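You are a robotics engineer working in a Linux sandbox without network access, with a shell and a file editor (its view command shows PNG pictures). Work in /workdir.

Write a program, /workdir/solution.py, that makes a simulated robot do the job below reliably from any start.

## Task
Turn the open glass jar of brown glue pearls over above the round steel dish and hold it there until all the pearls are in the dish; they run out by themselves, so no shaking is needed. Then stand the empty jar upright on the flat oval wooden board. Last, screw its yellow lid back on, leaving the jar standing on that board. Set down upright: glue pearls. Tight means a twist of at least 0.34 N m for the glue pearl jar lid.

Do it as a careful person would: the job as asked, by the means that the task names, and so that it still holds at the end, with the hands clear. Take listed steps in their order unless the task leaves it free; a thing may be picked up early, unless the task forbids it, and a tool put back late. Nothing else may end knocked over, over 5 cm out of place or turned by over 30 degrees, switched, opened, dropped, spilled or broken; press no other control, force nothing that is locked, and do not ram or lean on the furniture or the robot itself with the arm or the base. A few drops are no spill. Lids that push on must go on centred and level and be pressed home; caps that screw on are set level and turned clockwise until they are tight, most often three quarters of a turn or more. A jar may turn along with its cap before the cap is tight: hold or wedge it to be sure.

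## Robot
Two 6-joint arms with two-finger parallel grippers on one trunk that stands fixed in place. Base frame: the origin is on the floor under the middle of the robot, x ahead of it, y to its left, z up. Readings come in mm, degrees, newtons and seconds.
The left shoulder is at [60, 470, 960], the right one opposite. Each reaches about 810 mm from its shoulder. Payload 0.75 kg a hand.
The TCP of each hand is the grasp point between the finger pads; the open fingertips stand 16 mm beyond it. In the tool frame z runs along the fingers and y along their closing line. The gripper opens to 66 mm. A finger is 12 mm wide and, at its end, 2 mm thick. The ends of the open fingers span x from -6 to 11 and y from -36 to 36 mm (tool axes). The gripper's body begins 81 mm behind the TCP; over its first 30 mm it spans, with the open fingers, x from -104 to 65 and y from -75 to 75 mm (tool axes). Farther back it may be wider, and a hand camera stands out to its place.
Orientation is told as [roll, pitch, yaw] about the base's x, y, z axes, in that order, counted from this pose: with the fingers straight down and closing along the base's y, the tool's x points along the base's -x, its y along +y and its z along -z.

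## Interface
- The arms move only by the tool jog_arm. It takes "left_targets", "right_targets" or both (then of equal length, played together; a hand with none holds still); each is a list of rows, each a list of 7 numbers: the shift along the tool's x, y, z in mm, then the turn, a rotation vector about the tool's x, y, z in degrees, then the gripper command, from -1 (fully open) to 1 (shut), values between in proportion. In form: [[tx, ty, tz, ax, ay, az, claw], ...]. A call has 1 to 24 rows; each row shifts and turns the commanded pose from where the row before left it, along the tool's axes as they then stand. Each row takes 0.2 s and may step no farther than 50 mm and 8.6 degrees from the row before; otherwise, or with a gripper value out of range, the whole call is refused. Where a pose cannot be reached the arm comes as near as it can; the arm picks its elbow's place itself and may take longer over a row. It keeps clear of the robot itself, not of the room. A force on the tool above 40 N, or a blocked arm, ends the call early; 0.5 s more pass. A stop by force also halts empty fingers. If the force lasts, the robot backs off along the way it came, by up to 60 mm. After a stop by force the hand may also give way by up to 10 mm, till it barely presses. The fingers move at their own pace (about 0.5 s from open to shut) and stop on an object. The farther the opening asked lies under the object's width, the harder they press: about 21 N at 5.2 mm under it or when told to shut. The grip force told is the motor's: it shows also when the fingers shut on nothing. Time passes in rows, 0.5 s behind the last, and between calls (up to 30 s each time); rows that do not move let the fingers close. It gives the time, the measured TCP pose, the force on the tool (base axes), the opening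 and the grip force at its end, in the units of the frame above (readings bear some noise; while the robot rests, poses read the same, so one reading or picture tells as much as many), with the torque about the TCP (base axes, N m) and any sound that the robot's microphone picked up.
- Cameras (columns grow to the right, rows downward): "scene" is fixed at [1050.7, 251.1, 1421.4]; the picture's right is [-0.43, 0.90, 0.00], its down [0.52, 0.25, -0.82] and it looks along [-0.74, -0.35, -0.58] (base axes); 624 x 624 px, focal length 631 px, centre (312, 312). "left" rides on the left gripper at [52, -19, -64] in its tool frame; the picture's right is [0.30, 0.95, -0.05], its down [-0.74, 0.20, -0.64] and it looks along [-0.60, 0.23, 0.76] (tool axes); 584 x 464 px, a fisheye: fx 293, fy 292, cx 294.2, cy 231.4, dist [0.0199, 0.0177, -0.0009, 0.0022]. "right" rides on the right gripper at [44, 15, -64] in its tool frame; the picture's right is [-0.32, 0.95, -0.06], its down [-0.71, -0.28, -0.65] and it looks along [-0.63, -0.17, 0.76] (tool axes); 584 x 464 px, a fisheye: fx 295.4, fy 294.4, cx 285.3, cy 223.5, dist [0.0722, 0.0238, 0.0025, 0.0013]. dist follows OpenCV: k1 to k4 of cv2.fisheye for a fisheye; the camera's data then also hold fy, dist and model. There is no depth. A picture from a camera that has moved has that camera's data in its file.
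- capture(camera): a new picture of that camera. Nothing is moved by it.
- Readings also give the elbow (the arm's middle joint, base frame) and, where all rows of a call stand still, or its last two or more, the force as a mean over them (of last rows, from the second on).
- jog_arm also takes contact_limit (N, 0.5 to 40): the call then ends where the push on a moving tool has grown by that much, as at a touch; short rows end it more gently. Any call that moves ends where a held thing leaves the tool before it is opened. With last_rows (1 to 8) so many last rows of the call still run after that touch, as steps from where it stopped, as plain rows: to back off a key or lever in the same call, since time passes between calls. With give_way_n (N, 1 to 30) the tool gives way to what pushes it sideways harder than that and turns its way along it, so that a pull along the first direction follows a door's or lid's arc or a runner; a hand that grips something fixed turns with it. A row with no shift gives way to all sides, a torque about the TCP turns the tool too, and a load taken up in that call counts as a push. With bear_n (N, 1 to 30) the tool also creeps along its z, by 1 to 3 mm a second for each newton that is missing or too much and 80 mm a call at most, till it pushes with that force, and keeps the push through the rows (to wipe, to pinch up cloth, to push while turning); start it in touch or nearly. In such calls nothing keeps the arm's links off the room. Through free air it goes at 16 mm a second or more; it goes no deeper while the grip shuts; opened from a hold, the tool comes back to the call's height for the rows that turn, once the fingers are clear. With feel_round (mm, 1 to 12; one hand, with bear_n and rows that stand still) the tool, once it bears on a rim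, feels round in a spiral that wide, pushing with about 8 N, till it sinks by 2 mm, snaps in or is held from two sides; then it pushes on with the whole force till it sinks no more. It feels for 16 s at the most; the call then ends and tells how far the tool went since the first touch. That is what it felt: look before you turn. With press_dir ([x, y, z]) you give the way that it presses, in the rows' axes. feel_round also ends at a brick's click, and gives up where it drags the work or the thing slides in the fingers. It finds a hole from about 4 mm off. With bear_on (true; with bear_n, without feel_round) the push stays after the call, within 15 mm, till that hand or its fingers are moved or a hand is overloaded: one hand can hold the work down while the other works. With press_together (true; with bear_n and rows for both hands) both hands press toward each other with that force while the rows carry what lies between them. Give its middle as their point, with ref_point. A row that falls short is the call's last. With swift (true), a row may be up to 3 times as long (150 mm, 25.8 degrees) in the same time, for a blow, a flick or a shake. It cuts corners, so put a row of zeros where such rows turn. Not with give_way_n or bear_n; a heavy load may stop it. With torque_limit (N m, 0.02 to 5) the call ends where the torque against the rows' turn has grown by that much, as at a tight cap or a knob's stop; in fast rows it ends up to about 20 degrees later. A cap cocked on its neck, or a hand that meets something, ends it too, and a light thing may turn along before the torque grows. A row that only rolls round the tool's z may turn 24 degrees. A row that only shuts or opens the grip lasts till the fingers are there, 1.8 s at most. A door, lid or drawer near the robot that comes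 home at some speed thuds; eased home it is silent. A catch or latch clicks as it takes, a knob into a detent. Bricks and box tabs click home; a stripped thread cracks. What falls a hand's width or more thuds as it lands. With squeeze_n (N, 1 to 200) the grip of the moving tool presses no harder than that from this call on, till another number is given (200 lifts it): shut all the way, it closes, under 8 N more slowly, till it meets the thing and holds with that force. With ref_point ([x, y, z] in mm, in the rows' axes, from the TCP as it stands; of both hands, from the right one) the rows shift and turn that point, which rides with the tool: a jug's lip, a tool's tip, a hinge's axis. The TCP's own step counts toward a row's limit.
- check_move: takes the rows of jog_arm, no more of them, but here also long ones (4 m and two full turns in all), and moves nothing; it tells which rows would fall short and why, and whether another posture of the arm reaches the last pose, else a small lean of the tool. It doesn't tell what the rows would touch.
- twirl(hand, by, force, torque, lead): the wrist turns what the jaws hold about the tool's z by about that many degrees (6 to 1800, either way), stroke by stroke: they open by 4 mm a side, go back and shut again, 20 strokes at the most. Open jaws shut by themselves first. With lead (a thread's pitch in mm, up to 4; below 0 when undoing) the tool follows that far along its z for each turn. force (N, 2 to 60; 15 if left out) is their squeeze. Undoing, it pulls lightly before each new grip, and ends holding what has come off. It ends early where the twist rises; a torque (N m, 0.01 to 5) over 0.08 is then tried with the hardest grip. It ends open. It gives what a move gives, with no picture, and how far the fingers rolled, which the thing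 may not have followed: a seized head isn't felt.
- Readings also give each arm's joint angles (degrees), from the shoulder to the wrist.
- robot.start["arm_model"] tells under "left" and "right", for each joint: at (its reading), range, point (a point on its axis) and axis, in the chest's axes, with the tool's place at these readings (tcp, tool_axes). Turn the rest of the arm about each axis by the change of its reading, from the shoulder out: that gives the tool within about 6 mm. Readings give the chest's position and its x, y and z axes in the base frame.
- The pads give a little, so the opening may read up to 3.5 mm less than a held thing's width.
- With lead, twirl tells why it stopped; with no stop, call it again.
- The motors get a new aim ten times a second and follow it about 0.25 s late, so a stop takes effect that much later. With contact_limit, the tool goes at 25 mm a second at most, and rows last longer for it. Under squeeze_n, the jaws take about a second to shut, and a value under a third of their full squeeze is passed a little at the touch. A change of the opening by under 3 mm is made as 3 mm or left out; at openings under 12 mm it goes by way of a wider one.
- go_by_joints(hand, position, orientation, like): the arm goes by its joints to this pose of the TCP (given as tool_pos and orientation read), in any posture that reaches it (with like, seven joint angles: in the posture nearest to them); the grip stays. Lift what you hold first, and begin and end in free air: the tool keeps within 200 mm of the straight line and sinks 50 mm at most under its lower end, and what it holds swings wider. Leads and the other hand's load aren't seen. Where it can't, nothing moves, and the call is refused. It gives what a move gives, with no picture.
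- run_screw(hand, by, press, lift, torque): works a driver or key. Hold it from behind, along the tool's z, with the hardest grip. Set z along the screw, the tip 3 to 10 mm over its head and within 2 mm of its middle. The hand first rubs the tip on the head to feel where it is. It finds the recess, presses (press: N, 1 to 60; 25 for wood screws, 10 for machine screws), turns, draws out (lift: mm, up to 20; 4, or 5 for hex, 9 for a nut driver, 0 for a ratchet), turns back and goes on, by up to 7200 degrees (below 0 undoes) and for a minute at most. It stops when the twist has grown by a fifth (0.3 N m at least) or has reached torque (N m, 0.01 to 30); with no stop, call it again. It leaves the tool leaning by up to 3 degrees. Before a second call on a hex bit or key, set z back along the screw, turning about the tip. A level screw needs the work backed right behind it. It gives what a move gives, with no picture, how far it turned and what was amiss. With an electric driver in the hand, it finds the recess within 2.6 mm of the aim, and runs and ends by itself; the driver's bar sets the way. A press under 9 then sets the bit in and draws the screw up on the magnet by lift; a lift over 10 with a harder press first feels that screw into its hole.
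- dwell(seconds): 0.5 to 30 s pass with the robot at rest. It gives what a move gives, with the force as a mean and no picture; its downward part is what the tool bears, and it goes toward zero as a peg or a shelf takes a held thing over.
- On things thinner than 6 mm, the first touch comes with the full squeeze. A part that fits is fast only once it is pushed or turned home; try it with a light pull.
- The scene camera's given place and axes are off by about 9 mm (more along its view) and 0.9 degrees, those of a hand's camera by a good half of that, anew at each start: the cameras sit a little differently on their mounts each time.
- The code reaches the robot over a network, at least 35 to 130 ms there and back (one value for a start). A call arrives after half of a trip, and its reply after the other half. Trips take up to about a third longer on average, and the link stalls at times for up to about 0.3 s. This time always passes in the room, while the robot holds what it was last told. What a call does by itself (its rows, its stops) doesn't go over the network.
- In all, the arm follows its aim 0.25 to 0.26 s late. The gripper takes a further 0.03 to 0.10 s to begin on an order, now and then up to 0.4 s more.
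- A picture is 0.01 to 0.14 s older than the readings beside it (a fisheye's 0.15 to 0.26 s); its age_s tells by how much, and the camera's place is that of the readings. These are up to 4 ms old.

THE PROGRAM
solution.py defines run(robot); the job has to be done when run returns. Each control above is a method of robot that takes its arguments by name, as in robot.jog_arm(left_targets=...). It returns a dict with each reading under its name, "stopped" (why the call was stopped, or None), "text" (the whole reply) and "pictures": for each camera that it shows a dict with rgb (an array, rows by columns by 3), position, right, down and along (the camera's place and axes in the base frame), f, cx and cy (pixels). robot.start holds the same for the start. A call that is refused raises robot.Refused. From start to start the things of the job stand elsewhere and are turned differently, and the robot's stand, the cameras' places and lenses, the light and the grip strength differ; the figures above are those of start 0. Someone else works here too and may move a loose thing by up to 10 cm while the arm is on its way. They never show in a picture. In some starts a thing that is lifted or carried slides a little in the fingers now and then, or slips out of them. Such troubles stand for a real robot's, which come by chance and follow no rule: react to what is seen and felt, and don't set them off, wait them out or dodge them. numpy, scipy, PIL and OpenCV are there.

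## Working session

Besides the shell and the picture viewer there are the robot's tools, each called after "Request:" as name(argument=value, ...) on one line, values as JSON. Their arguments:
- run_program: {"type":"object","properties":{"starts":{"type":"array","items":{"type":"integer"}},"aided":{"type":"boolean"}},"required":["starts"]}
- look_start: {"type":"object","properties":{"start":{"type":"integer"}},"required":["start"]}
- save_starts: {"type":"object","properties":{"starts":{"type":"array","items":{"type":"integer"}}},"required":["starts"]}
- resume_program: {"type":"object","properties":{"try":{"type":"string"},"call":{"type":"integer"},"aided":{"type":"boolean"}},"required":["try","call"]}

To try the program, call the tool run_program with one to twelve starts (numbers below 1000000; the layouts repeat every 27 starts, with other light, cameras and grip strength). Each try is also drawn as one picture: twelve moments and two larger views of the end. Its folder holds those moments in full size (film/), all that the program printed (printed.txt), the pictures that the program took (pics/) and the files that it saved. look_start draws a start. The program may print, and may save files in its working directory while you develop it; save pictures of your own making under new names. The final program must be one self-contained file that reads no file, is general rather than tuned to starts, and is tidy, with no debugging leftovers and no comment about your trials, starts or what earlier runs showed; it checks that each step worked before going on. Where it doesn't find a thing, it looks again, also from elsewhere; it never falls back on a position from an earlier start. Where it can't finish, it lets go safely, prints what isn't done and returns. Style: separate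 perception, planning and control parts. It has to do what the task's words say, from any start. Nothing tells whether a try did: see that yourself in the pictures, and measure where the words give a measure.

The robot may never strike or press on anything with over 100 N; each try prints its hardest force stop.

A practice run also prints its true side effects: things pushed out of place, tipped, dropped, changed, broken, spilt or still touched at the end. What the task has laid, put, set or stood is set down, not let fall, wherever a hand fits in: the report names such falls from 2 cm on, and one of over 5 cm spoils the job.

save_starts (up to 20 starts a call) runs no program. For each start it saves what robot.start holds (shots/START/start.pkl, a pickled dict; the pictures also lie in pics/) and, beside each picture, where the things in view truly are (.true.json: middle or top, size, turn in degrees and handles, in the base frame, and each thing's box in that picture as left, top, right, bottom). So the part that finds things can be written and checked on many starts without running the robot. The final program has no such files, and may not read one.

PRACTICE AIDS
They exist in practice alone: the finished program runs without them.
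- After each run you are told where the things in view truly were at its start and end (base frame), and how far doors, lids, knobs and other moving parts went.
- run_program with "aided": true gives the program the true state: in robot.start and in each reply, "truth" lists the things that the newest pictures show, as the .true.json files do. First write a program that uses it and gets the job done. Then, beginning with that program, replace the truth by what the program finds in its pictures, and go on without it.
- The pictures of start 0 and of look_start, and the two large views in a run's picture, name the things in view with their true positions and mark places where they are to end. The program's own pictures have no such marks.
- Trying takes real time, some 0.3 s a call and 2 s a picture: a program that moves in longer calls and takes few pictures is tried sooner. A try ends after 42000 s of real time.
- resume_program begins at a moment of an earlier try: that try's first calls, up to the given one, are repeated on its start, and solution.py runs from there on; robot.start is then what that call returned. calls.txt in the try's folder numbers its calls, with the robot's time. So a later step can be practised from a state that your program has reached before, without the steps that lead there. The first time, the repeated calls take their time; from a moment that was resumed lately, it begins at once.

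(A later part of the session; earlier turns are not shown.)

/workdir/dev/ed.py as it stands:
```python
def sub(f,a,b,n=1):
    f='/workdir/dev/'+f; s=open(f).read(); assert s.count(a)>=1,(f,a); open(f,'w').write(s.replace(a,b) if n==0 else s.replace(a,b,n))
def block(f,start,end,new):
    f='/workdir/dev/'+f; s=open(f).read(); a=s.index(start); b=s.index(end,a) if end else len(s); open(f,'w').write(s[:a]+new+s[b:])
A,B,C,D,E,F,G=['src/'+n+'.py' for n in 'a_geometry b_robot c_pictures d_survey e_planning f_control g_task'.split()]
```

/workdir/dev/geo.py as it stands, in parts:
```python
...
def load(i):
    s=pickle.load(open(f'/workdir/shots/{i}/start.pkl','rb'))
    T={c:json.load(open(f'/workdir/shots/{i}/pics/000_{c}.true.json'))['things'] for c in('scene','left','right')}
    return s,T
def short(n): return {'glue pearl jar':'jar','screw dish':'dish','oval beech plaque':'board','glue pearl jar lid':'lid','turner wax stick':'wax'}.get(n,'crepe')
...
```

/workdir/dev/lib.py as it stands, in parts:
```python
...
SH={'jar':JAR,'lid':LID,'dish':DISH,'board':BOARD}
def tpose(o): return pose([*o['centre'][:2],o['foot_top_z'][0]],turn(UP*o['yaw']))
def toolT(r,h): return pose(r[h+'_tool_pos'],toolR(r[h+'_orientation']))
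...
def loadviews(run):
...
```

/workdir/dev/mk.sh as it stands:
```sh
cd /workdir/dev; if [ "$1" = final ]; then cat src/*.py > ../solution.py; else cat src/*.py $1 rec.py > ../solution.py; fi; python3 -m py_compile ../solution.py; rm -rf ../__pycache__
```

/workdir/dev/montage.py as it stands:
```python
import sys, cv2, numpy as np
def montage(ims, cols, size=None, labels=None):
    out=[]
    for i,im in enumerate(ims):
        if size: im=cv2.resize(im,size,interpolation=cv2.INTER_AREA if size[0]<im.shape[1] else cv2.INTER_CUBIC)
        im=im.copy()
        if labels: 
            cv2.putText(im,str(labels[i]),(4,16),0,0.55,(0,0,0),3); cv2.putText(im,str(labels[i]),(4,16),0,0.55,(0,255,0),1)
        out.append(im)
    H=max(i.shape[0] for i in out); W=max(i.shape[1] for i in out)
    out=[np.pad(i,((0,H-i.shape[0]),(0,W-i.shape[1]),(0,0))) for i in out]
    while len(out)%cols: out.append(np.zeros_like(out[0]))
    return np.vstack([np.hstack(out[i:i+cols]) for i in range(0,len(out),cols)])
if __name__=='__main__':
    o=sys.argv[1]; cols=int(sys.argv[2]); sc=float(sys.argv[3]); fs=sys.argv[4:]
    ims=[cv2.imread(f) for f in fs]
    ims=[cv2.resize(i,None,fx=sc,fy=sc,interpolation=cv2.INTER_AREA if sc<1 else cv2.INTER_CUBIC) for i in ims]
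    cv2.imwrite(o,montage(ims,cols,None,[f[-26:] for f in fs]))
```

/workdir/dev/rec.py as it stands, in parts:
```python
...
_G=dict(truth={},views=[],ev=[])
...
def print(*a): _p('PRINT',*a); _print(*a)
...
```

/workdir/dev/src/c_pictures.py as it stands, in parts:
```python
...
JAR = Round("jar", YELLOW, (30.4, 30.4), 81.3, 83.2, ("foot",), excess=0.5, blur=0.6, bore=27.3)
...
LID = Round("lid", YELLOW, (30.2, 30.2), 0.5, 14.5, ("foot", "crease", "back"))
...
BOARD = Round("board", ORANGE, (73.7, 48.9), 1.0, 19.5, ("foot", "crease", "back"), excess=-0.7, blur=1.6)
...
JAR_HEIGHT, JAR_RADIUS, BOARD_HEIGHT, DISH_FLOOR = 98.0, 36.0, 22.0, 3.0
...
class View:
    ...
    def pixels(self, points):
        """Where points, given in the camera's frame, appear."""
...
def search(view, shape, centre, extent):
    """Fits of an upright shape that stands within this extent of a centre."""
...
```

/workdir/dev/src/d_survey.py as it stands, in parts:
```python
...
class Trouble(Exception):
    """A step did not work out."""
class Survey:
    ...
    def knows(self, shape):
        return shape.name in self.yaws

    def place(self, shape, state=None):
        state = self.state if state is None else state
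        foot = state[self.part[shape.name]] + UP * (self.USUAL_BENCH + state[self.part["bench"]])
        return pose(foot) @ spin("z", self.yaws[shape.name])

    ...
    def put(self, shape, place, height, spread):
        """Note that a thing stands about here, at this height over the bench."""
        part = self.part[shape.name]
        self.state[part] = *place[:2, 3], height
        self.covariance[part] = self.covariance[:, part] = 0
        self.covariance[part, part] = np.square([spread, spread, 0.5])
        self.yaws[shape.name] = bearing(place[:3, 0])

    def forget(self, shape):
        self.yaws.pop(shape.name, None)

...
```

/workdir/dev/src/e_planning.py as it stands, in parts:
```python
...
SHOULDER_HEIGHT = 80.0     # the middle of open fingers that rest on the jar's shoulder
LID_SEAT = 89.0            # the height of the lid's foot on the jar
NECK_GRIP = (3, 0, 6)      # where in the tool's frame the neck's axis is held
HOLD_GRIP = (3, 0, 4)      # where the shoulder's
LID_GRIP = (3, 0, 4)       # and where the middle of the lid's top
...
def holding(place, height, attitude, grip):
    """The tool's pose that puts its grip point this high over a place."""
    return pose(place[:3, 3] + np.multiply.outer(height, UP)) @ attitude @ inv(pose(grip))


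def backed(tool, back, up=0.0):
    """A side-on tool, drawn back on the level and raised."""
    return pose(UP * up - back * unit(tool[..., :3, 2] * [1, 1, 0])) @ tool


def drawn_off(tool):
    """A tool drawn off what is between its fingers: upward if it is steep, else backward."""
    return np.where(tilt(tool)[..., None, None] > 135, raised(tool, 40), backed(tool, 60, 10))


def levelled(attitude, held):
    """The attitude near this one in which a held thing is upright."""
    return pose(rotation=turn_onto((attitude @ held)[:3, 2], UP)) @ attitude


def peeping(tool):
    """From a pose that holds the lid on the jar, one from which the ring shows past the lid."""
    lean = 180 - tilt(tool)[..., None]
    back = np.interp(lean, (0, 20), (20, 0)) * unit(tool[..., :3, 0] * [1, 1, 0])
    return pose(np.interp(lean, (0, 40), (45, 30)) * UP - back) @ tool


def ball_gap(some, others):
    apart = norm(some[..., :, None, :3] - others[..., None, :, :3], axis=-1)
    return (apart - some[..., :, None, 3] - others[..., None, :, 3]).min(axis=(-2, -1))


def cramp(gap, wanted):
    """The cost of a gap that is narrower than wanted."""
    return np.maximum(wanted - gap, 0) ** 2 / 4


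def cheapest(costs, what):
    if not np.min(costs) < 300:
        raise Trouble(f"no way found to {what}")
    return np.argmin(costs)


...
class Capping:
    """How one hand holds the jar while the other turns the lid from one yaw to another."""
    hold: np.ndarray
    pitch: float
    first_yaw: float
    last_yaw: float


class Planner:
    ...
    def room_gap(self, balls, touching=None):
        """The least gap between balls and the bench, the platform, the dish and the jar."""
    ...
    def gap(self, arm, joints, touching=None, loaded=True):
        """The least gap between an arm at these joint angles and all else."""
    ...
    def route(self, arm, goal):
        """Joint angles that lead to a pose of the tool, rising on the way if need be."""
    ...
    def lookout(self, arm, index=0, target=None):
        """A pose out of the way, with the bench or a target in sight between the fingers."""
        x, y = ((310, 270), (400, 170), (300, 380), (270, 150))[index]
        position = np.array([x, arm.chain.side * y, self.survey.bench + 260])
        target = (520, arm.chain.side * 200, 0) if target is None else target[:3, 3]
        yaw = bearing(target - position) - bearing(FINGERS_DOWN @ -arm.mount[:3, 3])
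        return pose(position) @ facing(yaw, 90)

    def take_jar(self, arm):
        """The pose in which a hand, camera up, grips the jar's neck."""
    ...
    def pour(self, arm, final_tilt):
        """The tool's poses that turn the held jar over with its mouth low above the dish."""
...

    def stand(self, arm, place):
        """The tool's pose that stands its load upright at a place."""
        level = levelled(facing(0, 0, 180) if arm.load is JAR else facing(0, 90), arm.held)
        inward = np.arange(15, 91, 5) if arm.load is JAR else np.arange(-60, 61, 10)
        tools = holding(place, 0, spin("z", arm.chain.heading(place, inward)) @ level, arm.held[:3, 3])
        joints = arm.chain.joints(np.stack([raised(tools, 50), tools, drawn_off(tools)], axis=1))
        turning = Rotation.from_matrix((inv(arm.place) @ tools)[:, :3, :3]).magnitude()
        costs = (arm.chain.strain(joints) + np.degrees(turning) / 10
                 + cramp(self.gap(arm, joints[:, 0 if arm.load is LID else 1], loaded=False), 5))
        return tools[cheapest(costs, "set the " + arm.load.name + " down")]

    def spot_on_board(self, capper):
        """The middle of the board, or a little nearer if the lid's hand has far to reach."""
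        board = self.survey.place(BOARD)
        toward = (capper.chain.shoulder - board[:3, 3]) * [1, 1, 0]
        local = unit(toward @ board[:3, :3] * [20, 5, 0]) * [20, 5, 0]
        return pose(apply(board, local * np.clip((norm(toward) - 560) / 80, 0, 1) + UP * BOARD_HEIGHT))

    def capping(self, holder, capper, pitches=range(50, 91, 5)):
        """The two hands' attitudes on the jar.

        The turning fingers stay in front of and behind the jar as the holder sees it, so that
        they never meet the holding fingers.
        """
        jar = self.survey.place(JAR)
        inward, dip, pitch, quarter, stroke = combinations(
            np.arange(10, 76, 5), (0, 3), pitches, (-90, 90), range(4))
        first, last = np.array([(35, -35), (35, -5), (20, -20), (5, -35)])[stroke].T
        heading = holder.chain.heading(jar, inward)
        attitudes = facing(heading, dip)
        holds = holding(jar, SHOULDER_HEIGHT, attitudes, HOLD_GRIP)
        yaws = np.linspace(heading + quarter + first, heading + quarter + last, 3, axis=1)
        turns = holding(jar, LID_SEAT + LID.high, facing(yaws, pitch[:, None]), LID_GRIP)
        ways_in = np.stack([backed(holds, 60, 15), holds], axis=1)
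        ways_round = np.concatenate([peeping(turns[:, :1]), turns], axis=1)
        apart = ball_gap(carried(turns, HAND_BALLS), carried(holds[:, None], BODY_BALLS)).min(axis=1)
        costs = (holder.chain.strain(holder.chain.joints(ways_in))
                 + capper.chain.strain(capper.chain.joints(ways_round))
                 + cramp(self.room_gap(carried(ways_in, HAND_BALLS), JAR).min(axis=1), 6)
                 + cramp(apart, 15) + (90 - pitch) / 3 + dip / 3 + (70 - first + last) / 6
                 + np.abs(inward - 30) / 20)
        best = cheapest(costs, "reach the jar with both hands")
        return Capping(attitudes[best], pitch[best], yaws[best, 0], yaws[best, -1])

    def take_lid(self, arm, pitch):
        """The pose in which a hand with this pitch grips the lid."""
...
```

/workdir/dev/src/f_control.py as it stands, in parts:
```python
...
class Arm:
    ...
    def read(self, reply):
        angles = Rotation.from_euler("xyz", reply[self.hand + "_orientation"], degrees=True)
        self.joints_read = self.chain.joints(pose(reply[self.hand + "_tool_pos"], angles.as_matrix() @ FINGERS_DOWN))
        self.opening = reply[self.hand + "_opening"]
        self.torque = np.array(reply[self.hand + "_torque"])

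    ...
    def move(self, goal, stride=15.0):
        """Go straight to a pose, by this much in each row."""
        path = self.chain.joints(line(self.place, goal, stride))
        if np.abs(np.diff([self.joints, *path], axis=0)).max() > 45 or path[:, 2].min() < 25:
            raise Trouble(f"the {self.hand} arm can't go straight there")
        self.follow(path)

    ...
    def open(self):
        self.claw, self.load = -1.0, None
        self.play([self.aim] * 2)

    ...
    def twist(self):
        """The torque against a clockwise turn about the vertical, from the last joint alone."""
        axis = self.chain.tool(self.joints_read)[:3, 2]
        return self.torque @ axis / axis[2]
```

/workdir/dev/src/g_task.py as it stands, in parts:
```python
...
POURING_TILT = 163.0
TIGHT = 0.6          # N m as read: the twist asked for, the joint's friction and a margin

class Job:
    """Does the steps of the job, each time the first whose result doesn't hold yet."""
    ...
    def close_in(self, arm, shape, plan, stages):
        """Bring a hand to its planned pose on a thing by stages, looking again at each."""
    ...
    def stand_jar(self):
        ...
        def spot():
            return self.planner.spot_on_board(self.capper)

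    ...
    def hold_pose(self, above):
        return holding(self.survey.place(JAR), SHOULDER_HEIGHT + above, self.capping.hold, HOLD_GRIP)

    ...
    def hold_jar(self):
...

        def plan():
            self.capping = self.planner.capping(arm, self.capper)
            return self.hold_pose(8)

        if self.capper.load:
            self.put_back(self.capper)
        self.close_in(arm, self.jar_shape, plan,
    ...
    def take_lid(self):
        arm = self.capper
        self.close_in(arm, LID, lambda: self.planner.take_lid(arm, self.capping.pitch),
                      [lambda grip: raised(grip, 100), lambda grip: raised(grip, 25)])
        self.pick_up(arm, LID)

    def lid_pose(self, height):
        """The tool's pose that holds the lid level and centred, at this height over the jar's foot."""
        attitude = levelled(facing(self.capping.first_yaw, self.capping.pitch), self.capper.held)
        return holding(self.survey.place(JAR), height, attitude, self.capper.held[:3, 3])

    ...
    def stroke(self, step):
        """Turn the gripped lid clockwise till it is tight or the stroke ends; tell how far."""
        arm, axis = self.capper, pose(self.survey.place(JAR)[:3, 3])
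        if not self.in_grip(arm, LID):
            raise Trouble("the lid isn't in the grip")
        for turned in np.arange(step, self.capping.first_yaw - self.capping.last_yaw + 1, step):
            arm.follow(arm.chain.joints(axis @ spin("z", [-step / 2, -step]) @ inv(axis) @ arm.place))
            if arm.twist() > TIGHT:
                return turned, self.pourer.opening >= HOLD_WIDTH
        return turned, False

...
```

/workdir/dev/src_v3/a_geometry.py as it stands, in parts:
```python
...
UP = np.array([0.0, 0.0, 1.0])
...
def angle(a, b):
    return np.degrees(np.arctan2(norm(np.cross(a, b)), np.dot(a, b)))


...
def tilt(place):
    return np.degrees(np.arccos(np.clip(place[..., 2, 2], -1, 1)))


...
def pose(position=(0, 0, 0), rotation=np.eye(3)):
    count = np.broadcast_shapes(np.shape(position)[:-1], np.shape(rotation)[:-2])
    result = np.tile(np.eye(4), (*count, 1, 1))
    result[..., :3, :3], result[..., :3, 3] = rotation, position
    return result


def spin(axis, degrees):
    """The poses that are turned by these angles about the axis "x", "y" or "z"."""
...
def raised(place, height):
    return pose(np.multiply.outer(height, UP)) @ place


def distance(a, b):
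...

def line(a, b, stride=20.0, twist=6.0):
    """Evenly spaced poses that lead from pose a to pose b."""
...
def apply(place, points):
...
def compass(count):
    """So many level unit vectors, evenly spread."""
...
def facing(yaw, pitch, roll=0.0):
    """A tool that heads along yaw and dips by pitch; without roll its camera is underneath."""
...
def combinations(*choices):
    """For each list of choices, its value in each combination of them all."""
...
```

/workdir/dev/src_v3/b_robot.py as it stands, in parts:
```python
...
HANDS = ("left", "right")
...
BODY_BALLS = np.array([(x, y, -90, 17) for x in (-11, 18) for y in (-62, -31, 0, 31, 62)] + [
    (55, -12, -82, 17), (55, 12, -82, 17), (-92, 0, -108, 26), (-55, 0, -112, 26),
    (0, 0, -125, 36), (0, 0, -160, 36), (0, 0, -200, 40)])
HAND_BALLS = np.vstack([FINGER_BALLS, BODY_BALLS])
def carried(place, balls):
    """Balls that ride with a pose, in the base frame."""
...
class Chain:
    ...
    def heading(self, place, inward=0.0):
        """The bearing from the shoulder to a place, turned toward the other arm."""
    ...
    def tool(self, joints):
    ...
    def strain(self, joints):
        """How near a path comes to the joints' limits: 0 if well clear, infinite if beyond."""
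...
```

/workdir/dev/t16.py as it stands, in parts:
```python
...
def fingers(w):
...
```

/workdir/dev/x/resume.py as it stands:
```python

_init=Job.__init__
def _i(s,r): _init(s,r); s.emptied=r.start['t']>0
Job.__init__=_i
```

```bash
cd /workdir && grep twist runs/034_start0/dbg.txt | tail -11 | cut -c1-170; python3 dev/tw.py 034_0; cat > dev/t43.py <<'E'
from lib import *
for s in range(27):
    T={}
    for f in glob.glob(f'/workdir/shots/{s}/pics/*.true.json'):
        j=json.load(open(f)); j=j if isinstance(j,list) else j.get('things',j)
        for t in j: T[short(t['name']) if callable(short) else short.get(t['name'])]=np.array(t['centre'])
    if 'lid' not in T: print(s,'no lid',T.keys()); side=-1 if T['board'][1]>T['jar'][1] else 1
    else: side=-1 if T['lid'][1]>T['jar'][1] else 1
    P=np.array([60,470*side]);C=np.array([60,-470*side])
    print(s,side,*[f"{n} {norm(T[n][:2]-P):.0f}" for n in('jar','dish','board')],'| capper',*[f"{n} {norm(T[n][:2]-C):.0f}" for n in('jar','board','lid') if n in T])
E
cd dev; python3 t43.py
```

```text
[232] twist l t289 0.02 [570.8  44.2 929.9] F [-16   9   0] w [60.1, 65.4] jar[565, 48, 875]y-41t0 lid[565, 48, 920]y59t0
[233] twist l t290 0.02 [570.8  44.4 930.1] F [-16   8   0] w [60.1, 65.4] jar[565, 48, 875]y-41t0 lid[565, 48, 920]y49t0
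[240] twist l t298 -0.07 [570.3  44.1 930.3] F [ 18 -18   2] w [59.8, 65.4] jar[565, 48, 875]y-41t0 lid[565, 48, 920]y39t0
[241] twist l t300 0.13 [570.3  44.4 930.2] F [-4  2 -3] w [59.8, 65.4] jar[565, 48, 875]y-41t0 lid[565, 48, 920]y29t0
[242] twist l t301 0.37 [571.1  45.2 930.2] F [-21  13   0] w [59.8, 65.4] jar[565, 49, 875]y-42t0 lid[565, 49, 920]y20t0
[243] twist l t302 0.39 [571.9  45.7 930. ] F [-21  12   0] w [59.8, 64.8] jar[565, 50, 875]y-46t0 lid[565, 50, 920]y12t0
[250] twist l t310 0.45 [572.3  45.4 928.4] F [ 20 -21  -1] w [60.5, 64.8] jar[565, 50, 875]y-47t0 lid[565, 50, 920]y8t0
[251] twist l t311 0.59 [571.8  45.2 928.2] F [-10   6  -3] w [59.8, 65.1] jar[565, 50, 875]y-49t0 lid[565, 50, 920]y7t0
[252] twist l t312 0.63 [571.9  44.1 928.5] F [-20  11   1] w [59.5, 65.4] jar[564, 51, 875]y-52t0 lid[564, 51, 920]y4t0
[259] twist l t321 0.59 [571.2  45.  928.6] F [ 20 -20  -2] w [59.5, 65.4] jar[563, 50, 875]y-53t0 lid[563, 50, 920]y2t0
[260] twist l t322 0.66 [571.4  44.  928.4] F [ 16 -18  -3] w [59.8, 65.4] jar[562, 50, 875]y-55t0 lid[562, 50, 920]y0t0
034_0 capping pitch 50 stroke 40 9 strokes 0.13@256/65.4 0.37@264/65.4 0.39@268/64.8 |268| 0.45@271/64.8 0.59@270/65.1 0.63@270/65.4 |270| 0.59@271/65.4 0.66@271/65.4 |270|
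0 -1 jar 549 dish 639 board 706 | capper jar 624 board 668 lid 529
1 -1 jar 408 dish 464 board 672 | capper jar 696 board 557 lid 417
2 -1 jar 525 dish 469 board 568 | capper jar 685 board 534 lid 496
3 -1 jar 441 dish 617 board 722 | capper jar 678 board 579 lid 455
4 -1 jar 447 dish 431 board 570 | capper jar 683 board 541 lid 457
5 -1 jar 488 dish 416 board 627 | capper jar 592 board 487 lid 443
6 -1 jar 573 dish 410 board 694 | capper jar 696 board 485 lid 436
7 1 jar 558 dish 382 board 709 | capper jar 679 board 592 lid 515
8 -1 jar 522 dish 457 board 689 | capper jar 624 board 621 lid 501
9 -1 jar 503 dish 455 board 637 | capper jar 517 board 407 lid 389
10 1 jar 540 dish 409 board 701 | capper jar 764 board 603 lid 506
11 -1 jar 365 dish 531 board 663 | capper jar 745 board 548 lid 413
12 1 jar 523 dish 412 board 639 | capper jar 748 board 605 lid 514
13 -1 jar 434 dish 631 board 702 | capper jar 832 board 600 lid 505
14 -1 jar 549 dish 644 board 679 | capper jar 557 board 540 lid 435
15 -1 jar 441 dish 563 board 654 | capper jar 713 board 525 lid 404
16 -1 jar 529 dish 385 board 635 | capper jar 565 board 474 lid 430
17 -1 jar 577 dish 459 board 647 | capper jar 589 board 424 lid 432
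18 -1 jar 532 dish 512 board 640 | capper jar 664 board 499 lid 439
19 -1 jar 426 dish 554 board 669 | capper jar 698 board 544 lid 505
20 no lid dict_keys(['jar', 'dish', 'board', 'wax'])
20 -1 jar 378 dish 504 board 606 | capper jar 884 board 559
21 1 jar 566 dish 535 board 755 | capper jar 675 board 629 lid 527
22 -1 jar 563 dish 431 board 723 | capper jar 525 board 436 lid 405
23 -1 jar 620 dish 551 board 702 | capper jar 726 board 581 lid 451
24 -1 jar 427 dish 597 board 661 | capper jar 693 board 619 lid 502
25 -1 jar 567 dish 515 board 691 | capper jar 659 board 482 lid 464
26 -1 jar 447 dish 491 board 609 | capper jar 586 board 495 lid 493
```

```bash
cd /workdir/dev && python3 - <<'E'
from ed import *
block(E,"    def stand(self","    def capping(",'''    def stand(self, arm, place):
        """The tool's pose that stands its load at a place: upright, or nearly so if it is far."""
        if arm.load is JAR:
            attitude, choices = facing(0, 0, 180), combinations(np.arange(0, 91, 5), (0, 3, 6))
        else:
            attitude, choices = facing(0, 90), combinations(np.arange(-60, 61, 10), (0, 3, 6))
        inward, lean = choices
        attitudes = spin("z", arm.chain.heading(place, inward)) @ spin("y", -lean) @ levelled(attitude, arm.held)
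        tools = holding(place, 0, attitudes, arm.held[:3, 3])
        joints = arm.chain.joints(np.stack([raised(tools, 35), tools, drawn_off(tools)], axis=1))
        turning = Rotation.from_matrix((inv(arm.place) @ tools)[:, :3, :3]).magnitude()
        costs = (arm.chain.strain(joints) + np.degrees(turning) / 10 + 8 * lean
                 + cramp(self.gap(arm, joints[:, 0 if arm.load is LID else 1], loaded=False), 5))
        return tools[cheapest(costs, "set the " + arm.load.name + " down")]

    def spot_on_board(self, pourer, capper):
        """The middle of the board, or a little nearer to a hand that has far to reach."""
        shares = np.vstack([share * compass(24) for share in np.linspace(0, 1, 7)])
        spots = apply(self.survey.place(BOARD), shares * [30, 8, 0] + UP * BOARD_HEIGHT)
        side_on, from_above = (norm((spots - arm.chain.shoulder)[:, :2], axis=1) for arm in (pourer, capper))
        costs = 18 * norm(shares, axis=1) ** 2 + cramp(730, side_on) / 4 + cramp(560, from_above) / 50
        return pose(spots[np.argmin(costs)])

''')
sub(G,"spot_on_board(self.capper)","spot_on_board(arm, self.capper)")
sub(G,'''TIGHT = 0.6          # N m as read: the twist asked for, the joint's friction and a margin''','''TIGHT = 0.5          # N m: the twist asked for and a margin''')
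sub(G,'''            if arm.twist() > TIGHT:''','''            if arm.twist() > TIGHT:''')
sub(F,'''        axis = self.chain.tool(self.joints_read)[:3, 2]
        return self.torque @ axis / axis[2]''','''        axis = self.chain.tool(self.joints_read)[:3, 2]
        friction = np.interp(angle(axis, -UP), (0, 40), (0.1, 0))
        return self.torque @ axis / axis[2] - friction''')
E
cat > t44.py <<'E'
from lib import *
import collections
class R: pass
def layout(s):
    T={}
    for f in glob.glob(f'/workdir/shots/{s}/pics/*.true.json'):
        j=json.load(open(f)); j=j if isinstance(j,list) else j.get('things',j)
        for t in j: T[short(t['name']) if callable(short) else short.get(t['name'])]=t
    return T
rng=np.random.default_rng(int(sys.argv[3])); amp=float(sys.argv[1]); fails=collections.Counter(); n=0; pit=collections.Counter()
for s in list(range(27))*int(sys.argv[2]):
    T=layout(s)
    if 'lid' not in T: continue
    r=R(); r.start=pickle.load(open(f'/workdir/shots/{s}/start.pkl','rb'))
    J=Job(r); S=J.survey; P=J.planner; S.state[S.part['bench']]=T['jar']['foot_top_z'][0]-800
    while True:
        pl={k:pose(amp*np.sqrt(rng.uniform())*compass(100)[rng.integers(100)])@tpose(T[k]) for k in SH}
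        if min(distance(pl[a],pl[b]) for a,b in itertools.combinations(pl,2))>110 and min(p[0,3] for p in pl.values())>250: break
    for k in SH: S.put(SH[k],pl[k],0,1)
    c,p=map(J.arms.get,HANDS if pl['lid'][1,3]>pl['jar'][1,3] else HANDS[::-1]); J.capper,J.pourer=c,p
    for a in (c,p): a.mount=pose([50,-17*a.chain.side,-64])
    def go(a,g): a.joints_read=P.route(a,g)[-1]
    def mv(a,g):
        path=a.chain.joints(line(a.place,g,10))
        if np.abs(np.diff([a.joints,*path],axis=0)).max()>45 or path[:,2].min()<25: raise Trouble('straight')
        a.joints_read=path[-1]
    n+=1
    try:
        st='look'; go(c,P.lookout(c)); go(p,P.lookout(p)); go(c,P.lookout(c,target=pl['board']))
        st='jar'; g=P.take_jar(p); go(p,backed(g,70,90)); mv(p,backed(g,40,10)); mv(p,g); p.load=JAR; p.held=inv(g)@pl['jar']; S.forget(JAR); mv(p,raised(g,45))
        st='dish'; path=P.pour(p,POURING_TILT); go(p,path[0]); mv(p,raised(path[0],15))
        piv=rng.uniform(0,9); p.held=pose(NECK_GRIP)@spin('y',piv*np.sign(tilt(spin('y',1)@p.held)-tilt(p.held)))@inv(pose(NECK_GRIP))@p.held
        st='board'; sp=P.spot_on_board(p,c); g=P.stand(p,sp); go(p,raised(g,35)); mv(p,g); p.load=None; S.put(JAR,sp,22,1); mv(p,drawn_off(g)); pl['jar']=sp
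        st='board hold'; J.capping=P.capping(p,c); h=J.hold_pose(8); go(p,backed(h,70,5)); mv(p,h); mv(p,J.hold_pose(0)); pit[int(J.capping.pitch)]+=1
        st='lid'; g=P.take_lid(c,J.capping.pitch); go(c,raised(g,100)); mv(c,g); c.load=LID; c.held=inv(g)@pl['lid']; mv(c,raised(g,45))
        st='board cap'; go(c,peeping(J.lid_pose(LID_SEAT))); mv(c,J.lid_pose(LID_SEAT)); c.load=None
        st='board away'; mv(p,raised(p.place,8)); mv(p,drawn_off(p.place)); mv(c,drawn_off(c.place)); go(c,P.lookout(c,target=sp)); go(p,P.lookout(p,target=sp))
    except Trouble as e:
        q=pl.get(st.split()[0],pl['board'])[:2,3]; fails[st]+=1; print(s,st,e,q.round(),'dp %.0f dc %.0f'%tuple(norm(q-a.chain.shoulder[:2]) for a in(p,c)),'dish',(pl['dish'][:2,3]-q).round())
print(n,fails,sorted(pit.items()))
E
time python3 t44.py 0 2 0; python3 t44.py 100 6 1
```

```text
52 Counter() [(50, 2), (60, 4), (65, 10), (70, 4), (75, 4), (80, 4), (90, 24)]
12 lid no way found to grip the lid [ 563. -195.] dp 834 dc 573 dish [-278.  382.]
21 board no way found to set the jar down [ 618. -159.] dp 840 dc 638 dish [-110.  442.]
24 board hold no way found to reach the jar with both hands [546. -54.] dp 640 dc 714 dish [   2. -220.]
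0 board hold no way found to reach the jar with both hands [572. -31.] dp 675 dc 716 dish [  -1. -185.]
21 board no way found to set the jar down [ 657. -111.] dp 833 dc 697 dish [-157.  290.]
7 lid no way found to grip the lid [ 549. -175.] dp 809 dc 571 dish [-156.  494.]
2 lid no way found to grip the lid [550. 158.] dp 796 dc 581 dish [ -68. -374.]
7 lid no way found to grip the lid [ 615. -310.] dp 957 dc 578 dish [-312.  581.]
12 lid no way found to grip the lid [ 552. -175.] dp 811 dc 573 dish [-285.  361.]
21 board no way found to set the jar down [ 629. -119.] dp 819 dc 668 dish [-145.  313.]
156 Counter({'lid': 5, 'board': 3, 'board hold': 2}) [(50, 16), (55, 6), (60, 15), (65, 13), (70, 9), (75, 8), (80, 5), (90, 79)]
real	0m36.109s
user	0m33.405s
sys	0m2.787s
```

```bash
cd /workdir/dev && python3 - <<'E'
from ed import *
sub(E,'''    hold: np.ndarray
    pitch: float''','''    hold_yaw: float
    hold_pitch: float
    pitch: float''')
block(E,"    def capping(",None,'''    def capping(self, holder, capper, earlier=None):
        """The two hands' attitudes on the jar; the holder's is kept from an earlier plan.

        The turning fingers stay in front of and behind the jar as the holder sees it, so that
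        they never meet the holding fingers.
        """
        jar = self.survey.place(JAR)
        headings = [earlier.hold_yaw] if earlier else holder.chain.heading(jar, np.arange(10, 76, 5))
        dips = [earlier.hold_pitch] if earlier else (0, 3)
        heading, dip, pitch, quarter, stroke = combinations(
            headings, dips, range(50, 91, 5), (-90, 90), range(4))
        first, last = np.array([(35, -35), (35, -5), (20, -20), (5, -35)])[stroke].T
        holds = holding(jar, SHOULDER_HEIGHT, facing(heading, dip), HOLD_GRIP)
        yaws = np.linspace(heading + quarter + first, heading + quarter + last, 3, axis=1)
        turns = holding(jar, LID_SEAT + LID.high, facing(yaws, pitch[:, None]), LID_GRIP)
        ways_in = np.stack([backed(holds, 60, 15), holds], axis=1)
        ways_round = np.concatenate([peeping(turns[:, :1]), turns], axis=1)
        apart = ball_gap(carried(turns, HAND_BALLS), carried(holds[:, None], BODY_BALLS)).min(axis=1)
        costs = (holder.chain.strain(holder.chain.joints(ways_in))
                 + capper.chain.strain(capper.chain.joints(ways_round))
                 + cramp(self.room_gap(carried(ways_in, HAND_BALLS), JAR).min(axis=1), 6)
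                 + cramp(apart, 15) + (90 - pitch) / 3 + dip / 3 + (70 - first + last) / 6
                 + np.abs(heading - holder.chain.heading(jar, 30)) / 20)
        if self.survey.knows(LID):
            for each in set(pitch):
                costs[pitch == each] += self.lid_grips(capper, each)[1].min() / 2
        best = cheapest(costs, "reach the jar with both hands")
        return Capping(heading[best], dip[best], pitch[best], yaws[best, 0], yaws[best, -1])

    def lid_grips(self, arm, pitch):
        """The poses in which a hand with this pitch might grip the lid, and their costs."""
        lid = self.survey.place(LID)
        inward = np.arange(-60, 61, 10)
        grips = holding(lid, LID.high, facing(arm.chain.heading(lid, inward), pitch), LID_GRIP)
        joints = arm.chain.joints(np.stack([raised(grips, 100), grips], axis=1))
        gaps = self.room_gap(carried(grips, HAND_BALLS[HAND_BALLS[:, 2] < -40]))
        return grips, arm.chain.strain(joints) + np.abs(inward) / 20 + cramp(gaps, 15)

    def take_lid(self, arm, pitch):
        grips, costs = self.lid_grips(arm, pitch)
        return grips[cheapest(costs, "grip the lid")]


''')
sub(G,'''        return holding(self.survey.place(JAR), SHOULDER_HEIGHT + above, self.capping.hold, HOLD_GRIP)''','''        attitude = facing(self.capping.hold_yaw, self.capping.hold_pitch)
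        return holding(self.survey.place(JAR), SHOULDER_HEIGHT + above, attitude, HOLD_GRIP)''')
sub(G,'''        self.close_in(arm, LID, lambda: self.planner.take_lid(arm, self.capping.pitch),
                      [lambda grip: raised(grip, 100), lambda grip: raised(grip, 25)])''','''
        def plan():
            self.capping = self.planner.capping(self.pourer, arm, self.capping)
            return self.planner.take_lid(arm, self.capping.pitch)

        self.close_in(arm, LID, plan, [lambda grip: raised(grip, 100), lambda grip: raised(grip, 25)])''')
E
sed -i "s/pit\[int(J.capping.pitch)\]+=1/pit[int(J.capping.pitch)]+=1; amp or print(s,J.capping.pitch,round(J.capping.first_yaw-J.capping.last_yaw),[round(P.lid_grips(c,x)[1].min(),0).item() for x in range(50,91,10)],end='; ')/" t44.py; python3 t44.py 0 1 0; python3 t44.py 100 6 1
```

```text
0 55 40 [14.0, 1.0, 0.0, 0.0, 0.0]; 1 75 40 [14.0, 2.0, 1.0, 0.0, 0.0]; 2 90 70 [14.0, 2.0, 0.0, 0.0, 0.0]; 3 70 40 [14.0, 2.0, 0.0, 0.0, 1.0]; 4 90 70 [14.0, 2.0, 0.0, 0.0, 0.0]; 5 90 70 [14.0, 2.0, 1.0, 0.0, 0.0]; 6 90 70 [14.0, 2.0, 0.0, 0.0, 0.0]; 7 70 40 [14.0, 2.0, 0.0, 0.0, 0.0]; 8 60 40 [14.0, 2.0, 0.0, 0.0, 0.0]; 9 90 70 [14.0, 2.0, 1.0, 0.0, 0.0]; 10 65 40 [14.0, 2.0, 0.0, 0.0, 0.0]; 11 75 40 [14.0, 2.0, 1.0, 0.0, 0.0]; 12 65 40 [14.0, 2.0, 0.0, 0.0, 0.0]; 13 65 40 [14.0, 2.0, 0.0, 0.0, 0.0]; 14 80 40 [14.0, 2.0, 1.0, 0.0, 0.0]; 15 90 70 [14.0, 2.0, 1.0, 0.0, 0.0]; 16 90 70 [14.0, 2.0, 1.0, 0.0, 1.0]; 17 90 70 [14.0, 2.0, 1.0, 0.0, 0.0]; 18 90 70 [14.0, 2.0, 1.0, 0.0, 0.0]; 19 80 40 [14.0, 2.0, 0.0, 0.0, 0.0]; 21 65 40 [14.0, 1.0, 0.0, 0.0, 0.0]; 22 90 70 [14.0, 2.0, 1.0, 1.0, 2.0]; 23 70 40 [14.0, 2.0, 0.0, 0.0, 0.0]; 24 60 40 [14.0, 2.0, 0.0, 0.0, 0.0]; 25 90 70 [14.0, 2.0, 0.0, 1.0, 2.0]; 26 90 70 [14.0, 2.0, 0.0, 0.0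, 0.0]; 26 Counter() [(55, 1), (60, 2), (65, 4), (70, 3), (75, 2), (80, 2), (90, 12)]
21 board no way found to set the jar down [ 618. -159.] dp 840 dc 638 dish [-110.  442.]
24 board hold no way found to reach the jar with both hands [546. -54.] dp 640 dc 714 dish [   2. -220.]
0 board hold no way found to reach the jar with both hands [572. -31.] dp 675 dc 716 dish [  -1. -185.]
21 board no way found to set the jar down [ 657. -111.] dp 833 dc 697 dish [-157.  290.]
21 board no way found to set the jar down [ 629. -119.] dp 819 dc 668 dish [-145.  313.]
156 Counter({'board': 3, 'board hold': 2}) [(50, 11), (55, 11), (60, 14), (65, 12), (70, 11), (75, 8), (80, 10), (85, 1), (90, 73)]
```

```bash
cd /workdir/dev && cat > x/tilt.py <<'E'
_ns=Job.next_step
def _n2(s):
    global POURING_TILT
    if not s.origins: POURING_TILT={410:112,353:125,459:135,499:145,339:120,452:130}[int(_G['truth']['jar']['centre'][0])]
    return None if s.pours and not s.pourer.load else _ns(s)
Job.next_step=_n2
Job.give_up=lambda s:[]
E
sh mk.sh x/tilt.py
```

```text
(no output)
```

Request:
run_program(starts=[0,3,7,10,16,25], aided=true)

```text
start 0: the program ran to its end; ended at 115 s after 72 calls; force stops 0; side effects: none; picture: runs/035_start0/film.png
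truly, at the start (base frame, mm): glue pearl jar middle [410.0, -47.0, 853.0], turned -23.0 degrees; screw dish middle [639.0, -199.0, 822.0], turned 100.0 degrees; oval beech plaque middle [561.0, 28.0, 815.0], turned 80.0 degrees; glue pearl jar lid middle [525.0, 217.0, 811.0], turned -51.0 degrees
truly, at the end (base frame, mm): glue pearl jar middle [564.0, 42.0, 875.0], turned -35.0 degrees; screw dish middle [639.0, -199.0, 822.0], turned 100.0 degrees; oval beech plaque middle [561.0, 28.0, 815.0], turned 80.0 degrees; turner wax stick middle [703.0, -41.0, 814.0], turned 80.0 degrees; glue pearl jar lid middle [525.0, 217.0, 811.0], turned -51.0 degrees; crepe rubber cleaning stick middle [682.0, 299.0, 821.0], turned 101.0 degrees
Pearls are left in the jar.
Not done: pearls in the dish, jar on the board, lid screwed tight, last check

start 3: the program ran to its end; ended at 100 s after 61 calls; force stops 0; side effects: none; picture: runs/035_start3/film.png
truly, at the start (base frame, mm): glue pearl jar middle [353.0, -141.0, 840.0], turned -137.0 degrees; screw dish middle [634.0, -245.0, 809.0], turned 67.0 degrees; oval beech plaque middle [505.0, 99.0, 802.0], turned -10.0 degrees; glue pearl jar lid middle [432.0, 208.0, 799.0], turned -9.0 degrees
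truly, at the end (base frame, mm): glue pearl jar middle [501.0, 102.0, 862.0], turned -142.0 degrees; screw dish middle [634.0, -245.0, 809.0], turned 67.0 degrees; oval beech plaque middle [505.0, 99.0, 802.0], turned -10.0 degrees; turner wax stick middle [621.0, 32.0, 801.0], turned 83.0 degrees; glue pearl jar lid middle [432.0, 208.0, 799.0], turned -9.0 degrees; crepe rubber cleaning stick middle [601.0, 268.0, 809.0], turned 76.0 degrees
Pearls are left in the jar.
Not done: pearls in the dish, jar on the board, lid screwed tight, last check

start 7: the program ran to its end; ended at 104 s after 61 calls; force stops 0; side effects: none; picture: runs/035_start7/film.png
truly, at the start (base frame, mm): glue pearl jar middle [459.0, 80.0, 840.0], turned 87.0 degrees; screw dish middle [369.0, 245.0, 809.0], turned -12.0 degrees; oval beech plaque middle [506.0, -81.0, 802.0], turned -75.0 degrees; turner wax stick middle [344.0, 59.0, 801.0], turned -135.0 degrees; crepe rubber cleaning stick middle [416.0, -237.0, 808.0], turned -132.0 degrees; glue pearl jar lid middle [532.0, -264.0, 798.0], turned -168.0 degrees
truly, at the end (base frame, mm): glue pearl jar middle [509.0, -86.0, 862.0], turned 96.0 degrees; screw dish middle [368.0, 245.0, 809.0], turned -12.0 degrees; oval beech plaque middle [506.0, -81.0, 802.0], turned -75.0 degrees; turner wax stick middle [344.0, 59.0, 801.0], turned -135.0 degrees; crepe rubber cleaning stick middle [416.0, -237.0, 808.0], turned -132.0 degrees; glue pearl jar lid middle [532.0, -264.0, 798.0], turned -168.0 degrees
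Pearls are left in the jar.
Not done: pearls in the dish, jar on the board, lid screwed tight, last check

start 10: the program ran to its end; ended at 199 s after 134 calls; force stops 0; side effects: none; picture: runs/035_start10/film.png
truly, at the start (base frame, mm): glue pearl jar middle [499.0, 155.0, 842.0], turned 29.0 degrees; screw dish middle [337.0, 169.0, 811.0], turned 82.0 degrees; oval beech plaque middle [510.0, -68.0, 804.0], turned 164.0 degrees; turner wax stick middle [380.0, 2.0, 803.0], turned -136.0 degrees; crepe rubber cleaning stick middle [383.0, -267.0, 811.0], turned -98.0 degrees; glue pearl jar lid middle [500.0, -221.0, 801.0], turned -155.0 degrees
truly, at the end (base frame, mm): glue pearl jar middle [507.0, -68.0, 864.0], turned -7.0 degrees; screw dish middle [337.0, 169.0, 811.0], turned 82.0 degrees; oval beech plaque middle [510.0, -68.0, 804.0], turned 164.0 degrees; turner wax stick middle [380.0, 2.0, 803.0], turned -136.0 degrees; glue pearl jar lid middle [500.0, -221.0, 801.0], turned -155.0 degrees; crepe rubber cleaning stick middle [383.0, -267.0, 811.0], turned -98.0 degrees
Trouble: stopped in row 14 (left hand): the held thing left the tool; the commanded pose is now the measured one
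The jar has slid in the fingers; gripping it anew.
Not done: lid screwed tight, last check

start 16: the program ran to its end; ended at 98 s after 56 calls; force stops 0; side effects: none; picture: runs/035_start16/film.png
truly, at the start (base frame, mm): glue pearl jar middle [339.0, -21.0, 844.0], turned 86.0 degrees; screw dish middle [309.0, -176.0, 813.0], turned -34.0 degrees; oval beech plaque middle [350.0, 95.0, 806.0], turned 10.0 degrees; glue pearl jar lid middle [400.0, 207.0, 802.0], turned 5.0 degrees; turner wax stick middle [508.0, -5.0, 805.0], turned 29.0 degrees
truly, at the end (base frame, mm): glue pearl jar middle [350.0, 96.0, 866.0], turned 56.0 degrees; screw dish middle [309.0, -176.0, 813.0], turned -34.0 degrees; oval beech plaque middle [350.0, 95.0, 806.0], turned 10.0 degrees; turner wax stick middle [508.0, -5.0, 805.0], turned 29.0 degrees; glue pearl jar lid middle [400.0, 207.0, 802.0], turned 5.0 degrees; crepe rubber cleaning stick middle [548.0, 341.0, 812.0], turned 33.0 degrees
Pearls are left in the jar.
Not done: pearls in the dish, jar on the board, lid screwed tight, last check

start 25: the program ran to its end; ended at 105 s after 65 calls; force stops 0; side effects: none; picture: runs/035_start25/film.png
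truly, at the start (base frame, mm): glue pearl jar middle [452.0, -60.0, 848.0], turned 83.0 degrees; screw dish middle [521.0, -241.0, 817.0], turned -126.0 degrees; oval beech plaque middle [402.0, 130.0, 810.0], turned -34.0 degrees; glue pearl jar lid middle [463.0, 240.0, 807.0], turned -44.0 degrees; turner wax stick middle [577.0, -9.0, 809.0], turned 113.0 degrees
truly, at the end (base frame, mm): glue pearl jar middle [403.0, 132.0, 870.0], turned 86.0 degrees; screw dish middle [521.0, -241.0, 817.0], turned -126.0 degrees; oval beech plaque middle [402.0, 130.0, 810.0], turned -34.0 degrees; glue pearl jar lid middle [463.0, 240.0, 807.0], turned -44.0 degrees; turner wax stick middle [577.0, -9.0, 809.0], turned 113.0 degrees; crepe rubber cleaning stick middle [589.0, 336.0, 817.0], turned 110.0 degrees
Pearls are left in the jar.
Not done: pearls in the dish, jar on the board, lid screwed tight, last check
```

```bash
cd /workdir && for d in runs/035* runs/03[1-4]*; do echo -n "${d#runs/}:$(grep -E "load jar" $d/dbg.txt | sed 's/.*tilt \([0-9]*\).*/\1/' | sort -n | tail -1) "; done | sed 's/_start/_/g'; cat > dev/t45.py <<'E'
from lib import *
import re
ims=[]
for run in sys.argv[1:]:
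    V,ev=loadviews(run); T=open(f'/workdir/runs/{run.replace("_","_start")}/dbg.txt').read()
    a=T.index('===== stand_jar'); m=re.search(r'\] open.*?\n.*?#(\d+) jar',T[a:],re.S); i=int(m[1]); v=V[i]
    seen=[e for e in v.ev if e[1]=='learn'][-1][3]; c=v.pixels(apply(seen,[UP*45]))[0].astype(int)
    im=np.pad(v.picture['rgb'][...,::-1],((110,110),(110,110),(0,0)))[c[1]:c[1]+220,c[0]+20:c[0]+200]; im=cv2.resize(im,None,fx=1.3,fy=1.3)
    cv2.putText(im,run,(3,15),0,.5,(255,0,0),1); ims.append(im)
while len(ims)%6: ims.append(ims[0]*0)
cv2.imwrite('/workdir/tmp/m.jpg',np.vstack([np.hstack(ims[k:k+6]) for k in range(0,len(ims),6)]))
E
cd dev; python3 t45.py 035_0 035_16 035_3 035_25 035_7 035_10 031_10 034_10 031_3 031_0 033_23 034_3
```

```text
035_0:112 035_10:146 035_16:119 035_25:129 035_3:124 035_7:135 031_0:158 031_10:155 031_12:161 031_13:159 031_14: 031_15:163 031_16:160 031_2:163 031_3:162 031_6:159 031_7:163 031_9:162 032_14:163 032_17:162 032_18:162 032_19:162 032_20:162 032_21:162 032_22:1 032_23:162 032_24:162 032_25:163 032_26:163 032_27:163 033_22:163 033_23:160 033_28:159 033_29:162 033_30:162 033_31:158 033_32:160 033_33:2 033_34:162 033_35:162 033_36:162 033_37:156 034_0:162 034_10:158 034_12:162 034_16:160 034_21:162 034_25:162 034_3:158 034_7:162 
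```

View /workdir/tmp/m.jpg

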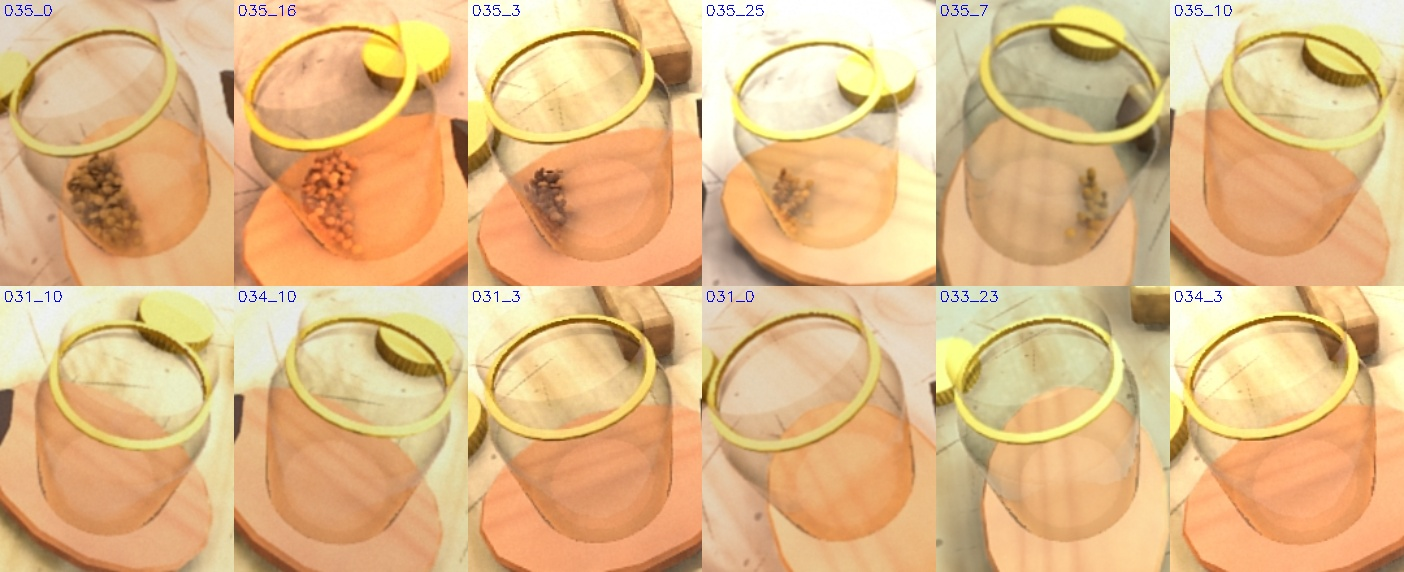

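```bash
cd /workdir/dev && sh mk.sh x/resume.py; df -h /workdir | tail -1; du -sh ../runs
```

```text
/dev/vda        252G  4.4G   77G   6% /
2.8G	../runs
```

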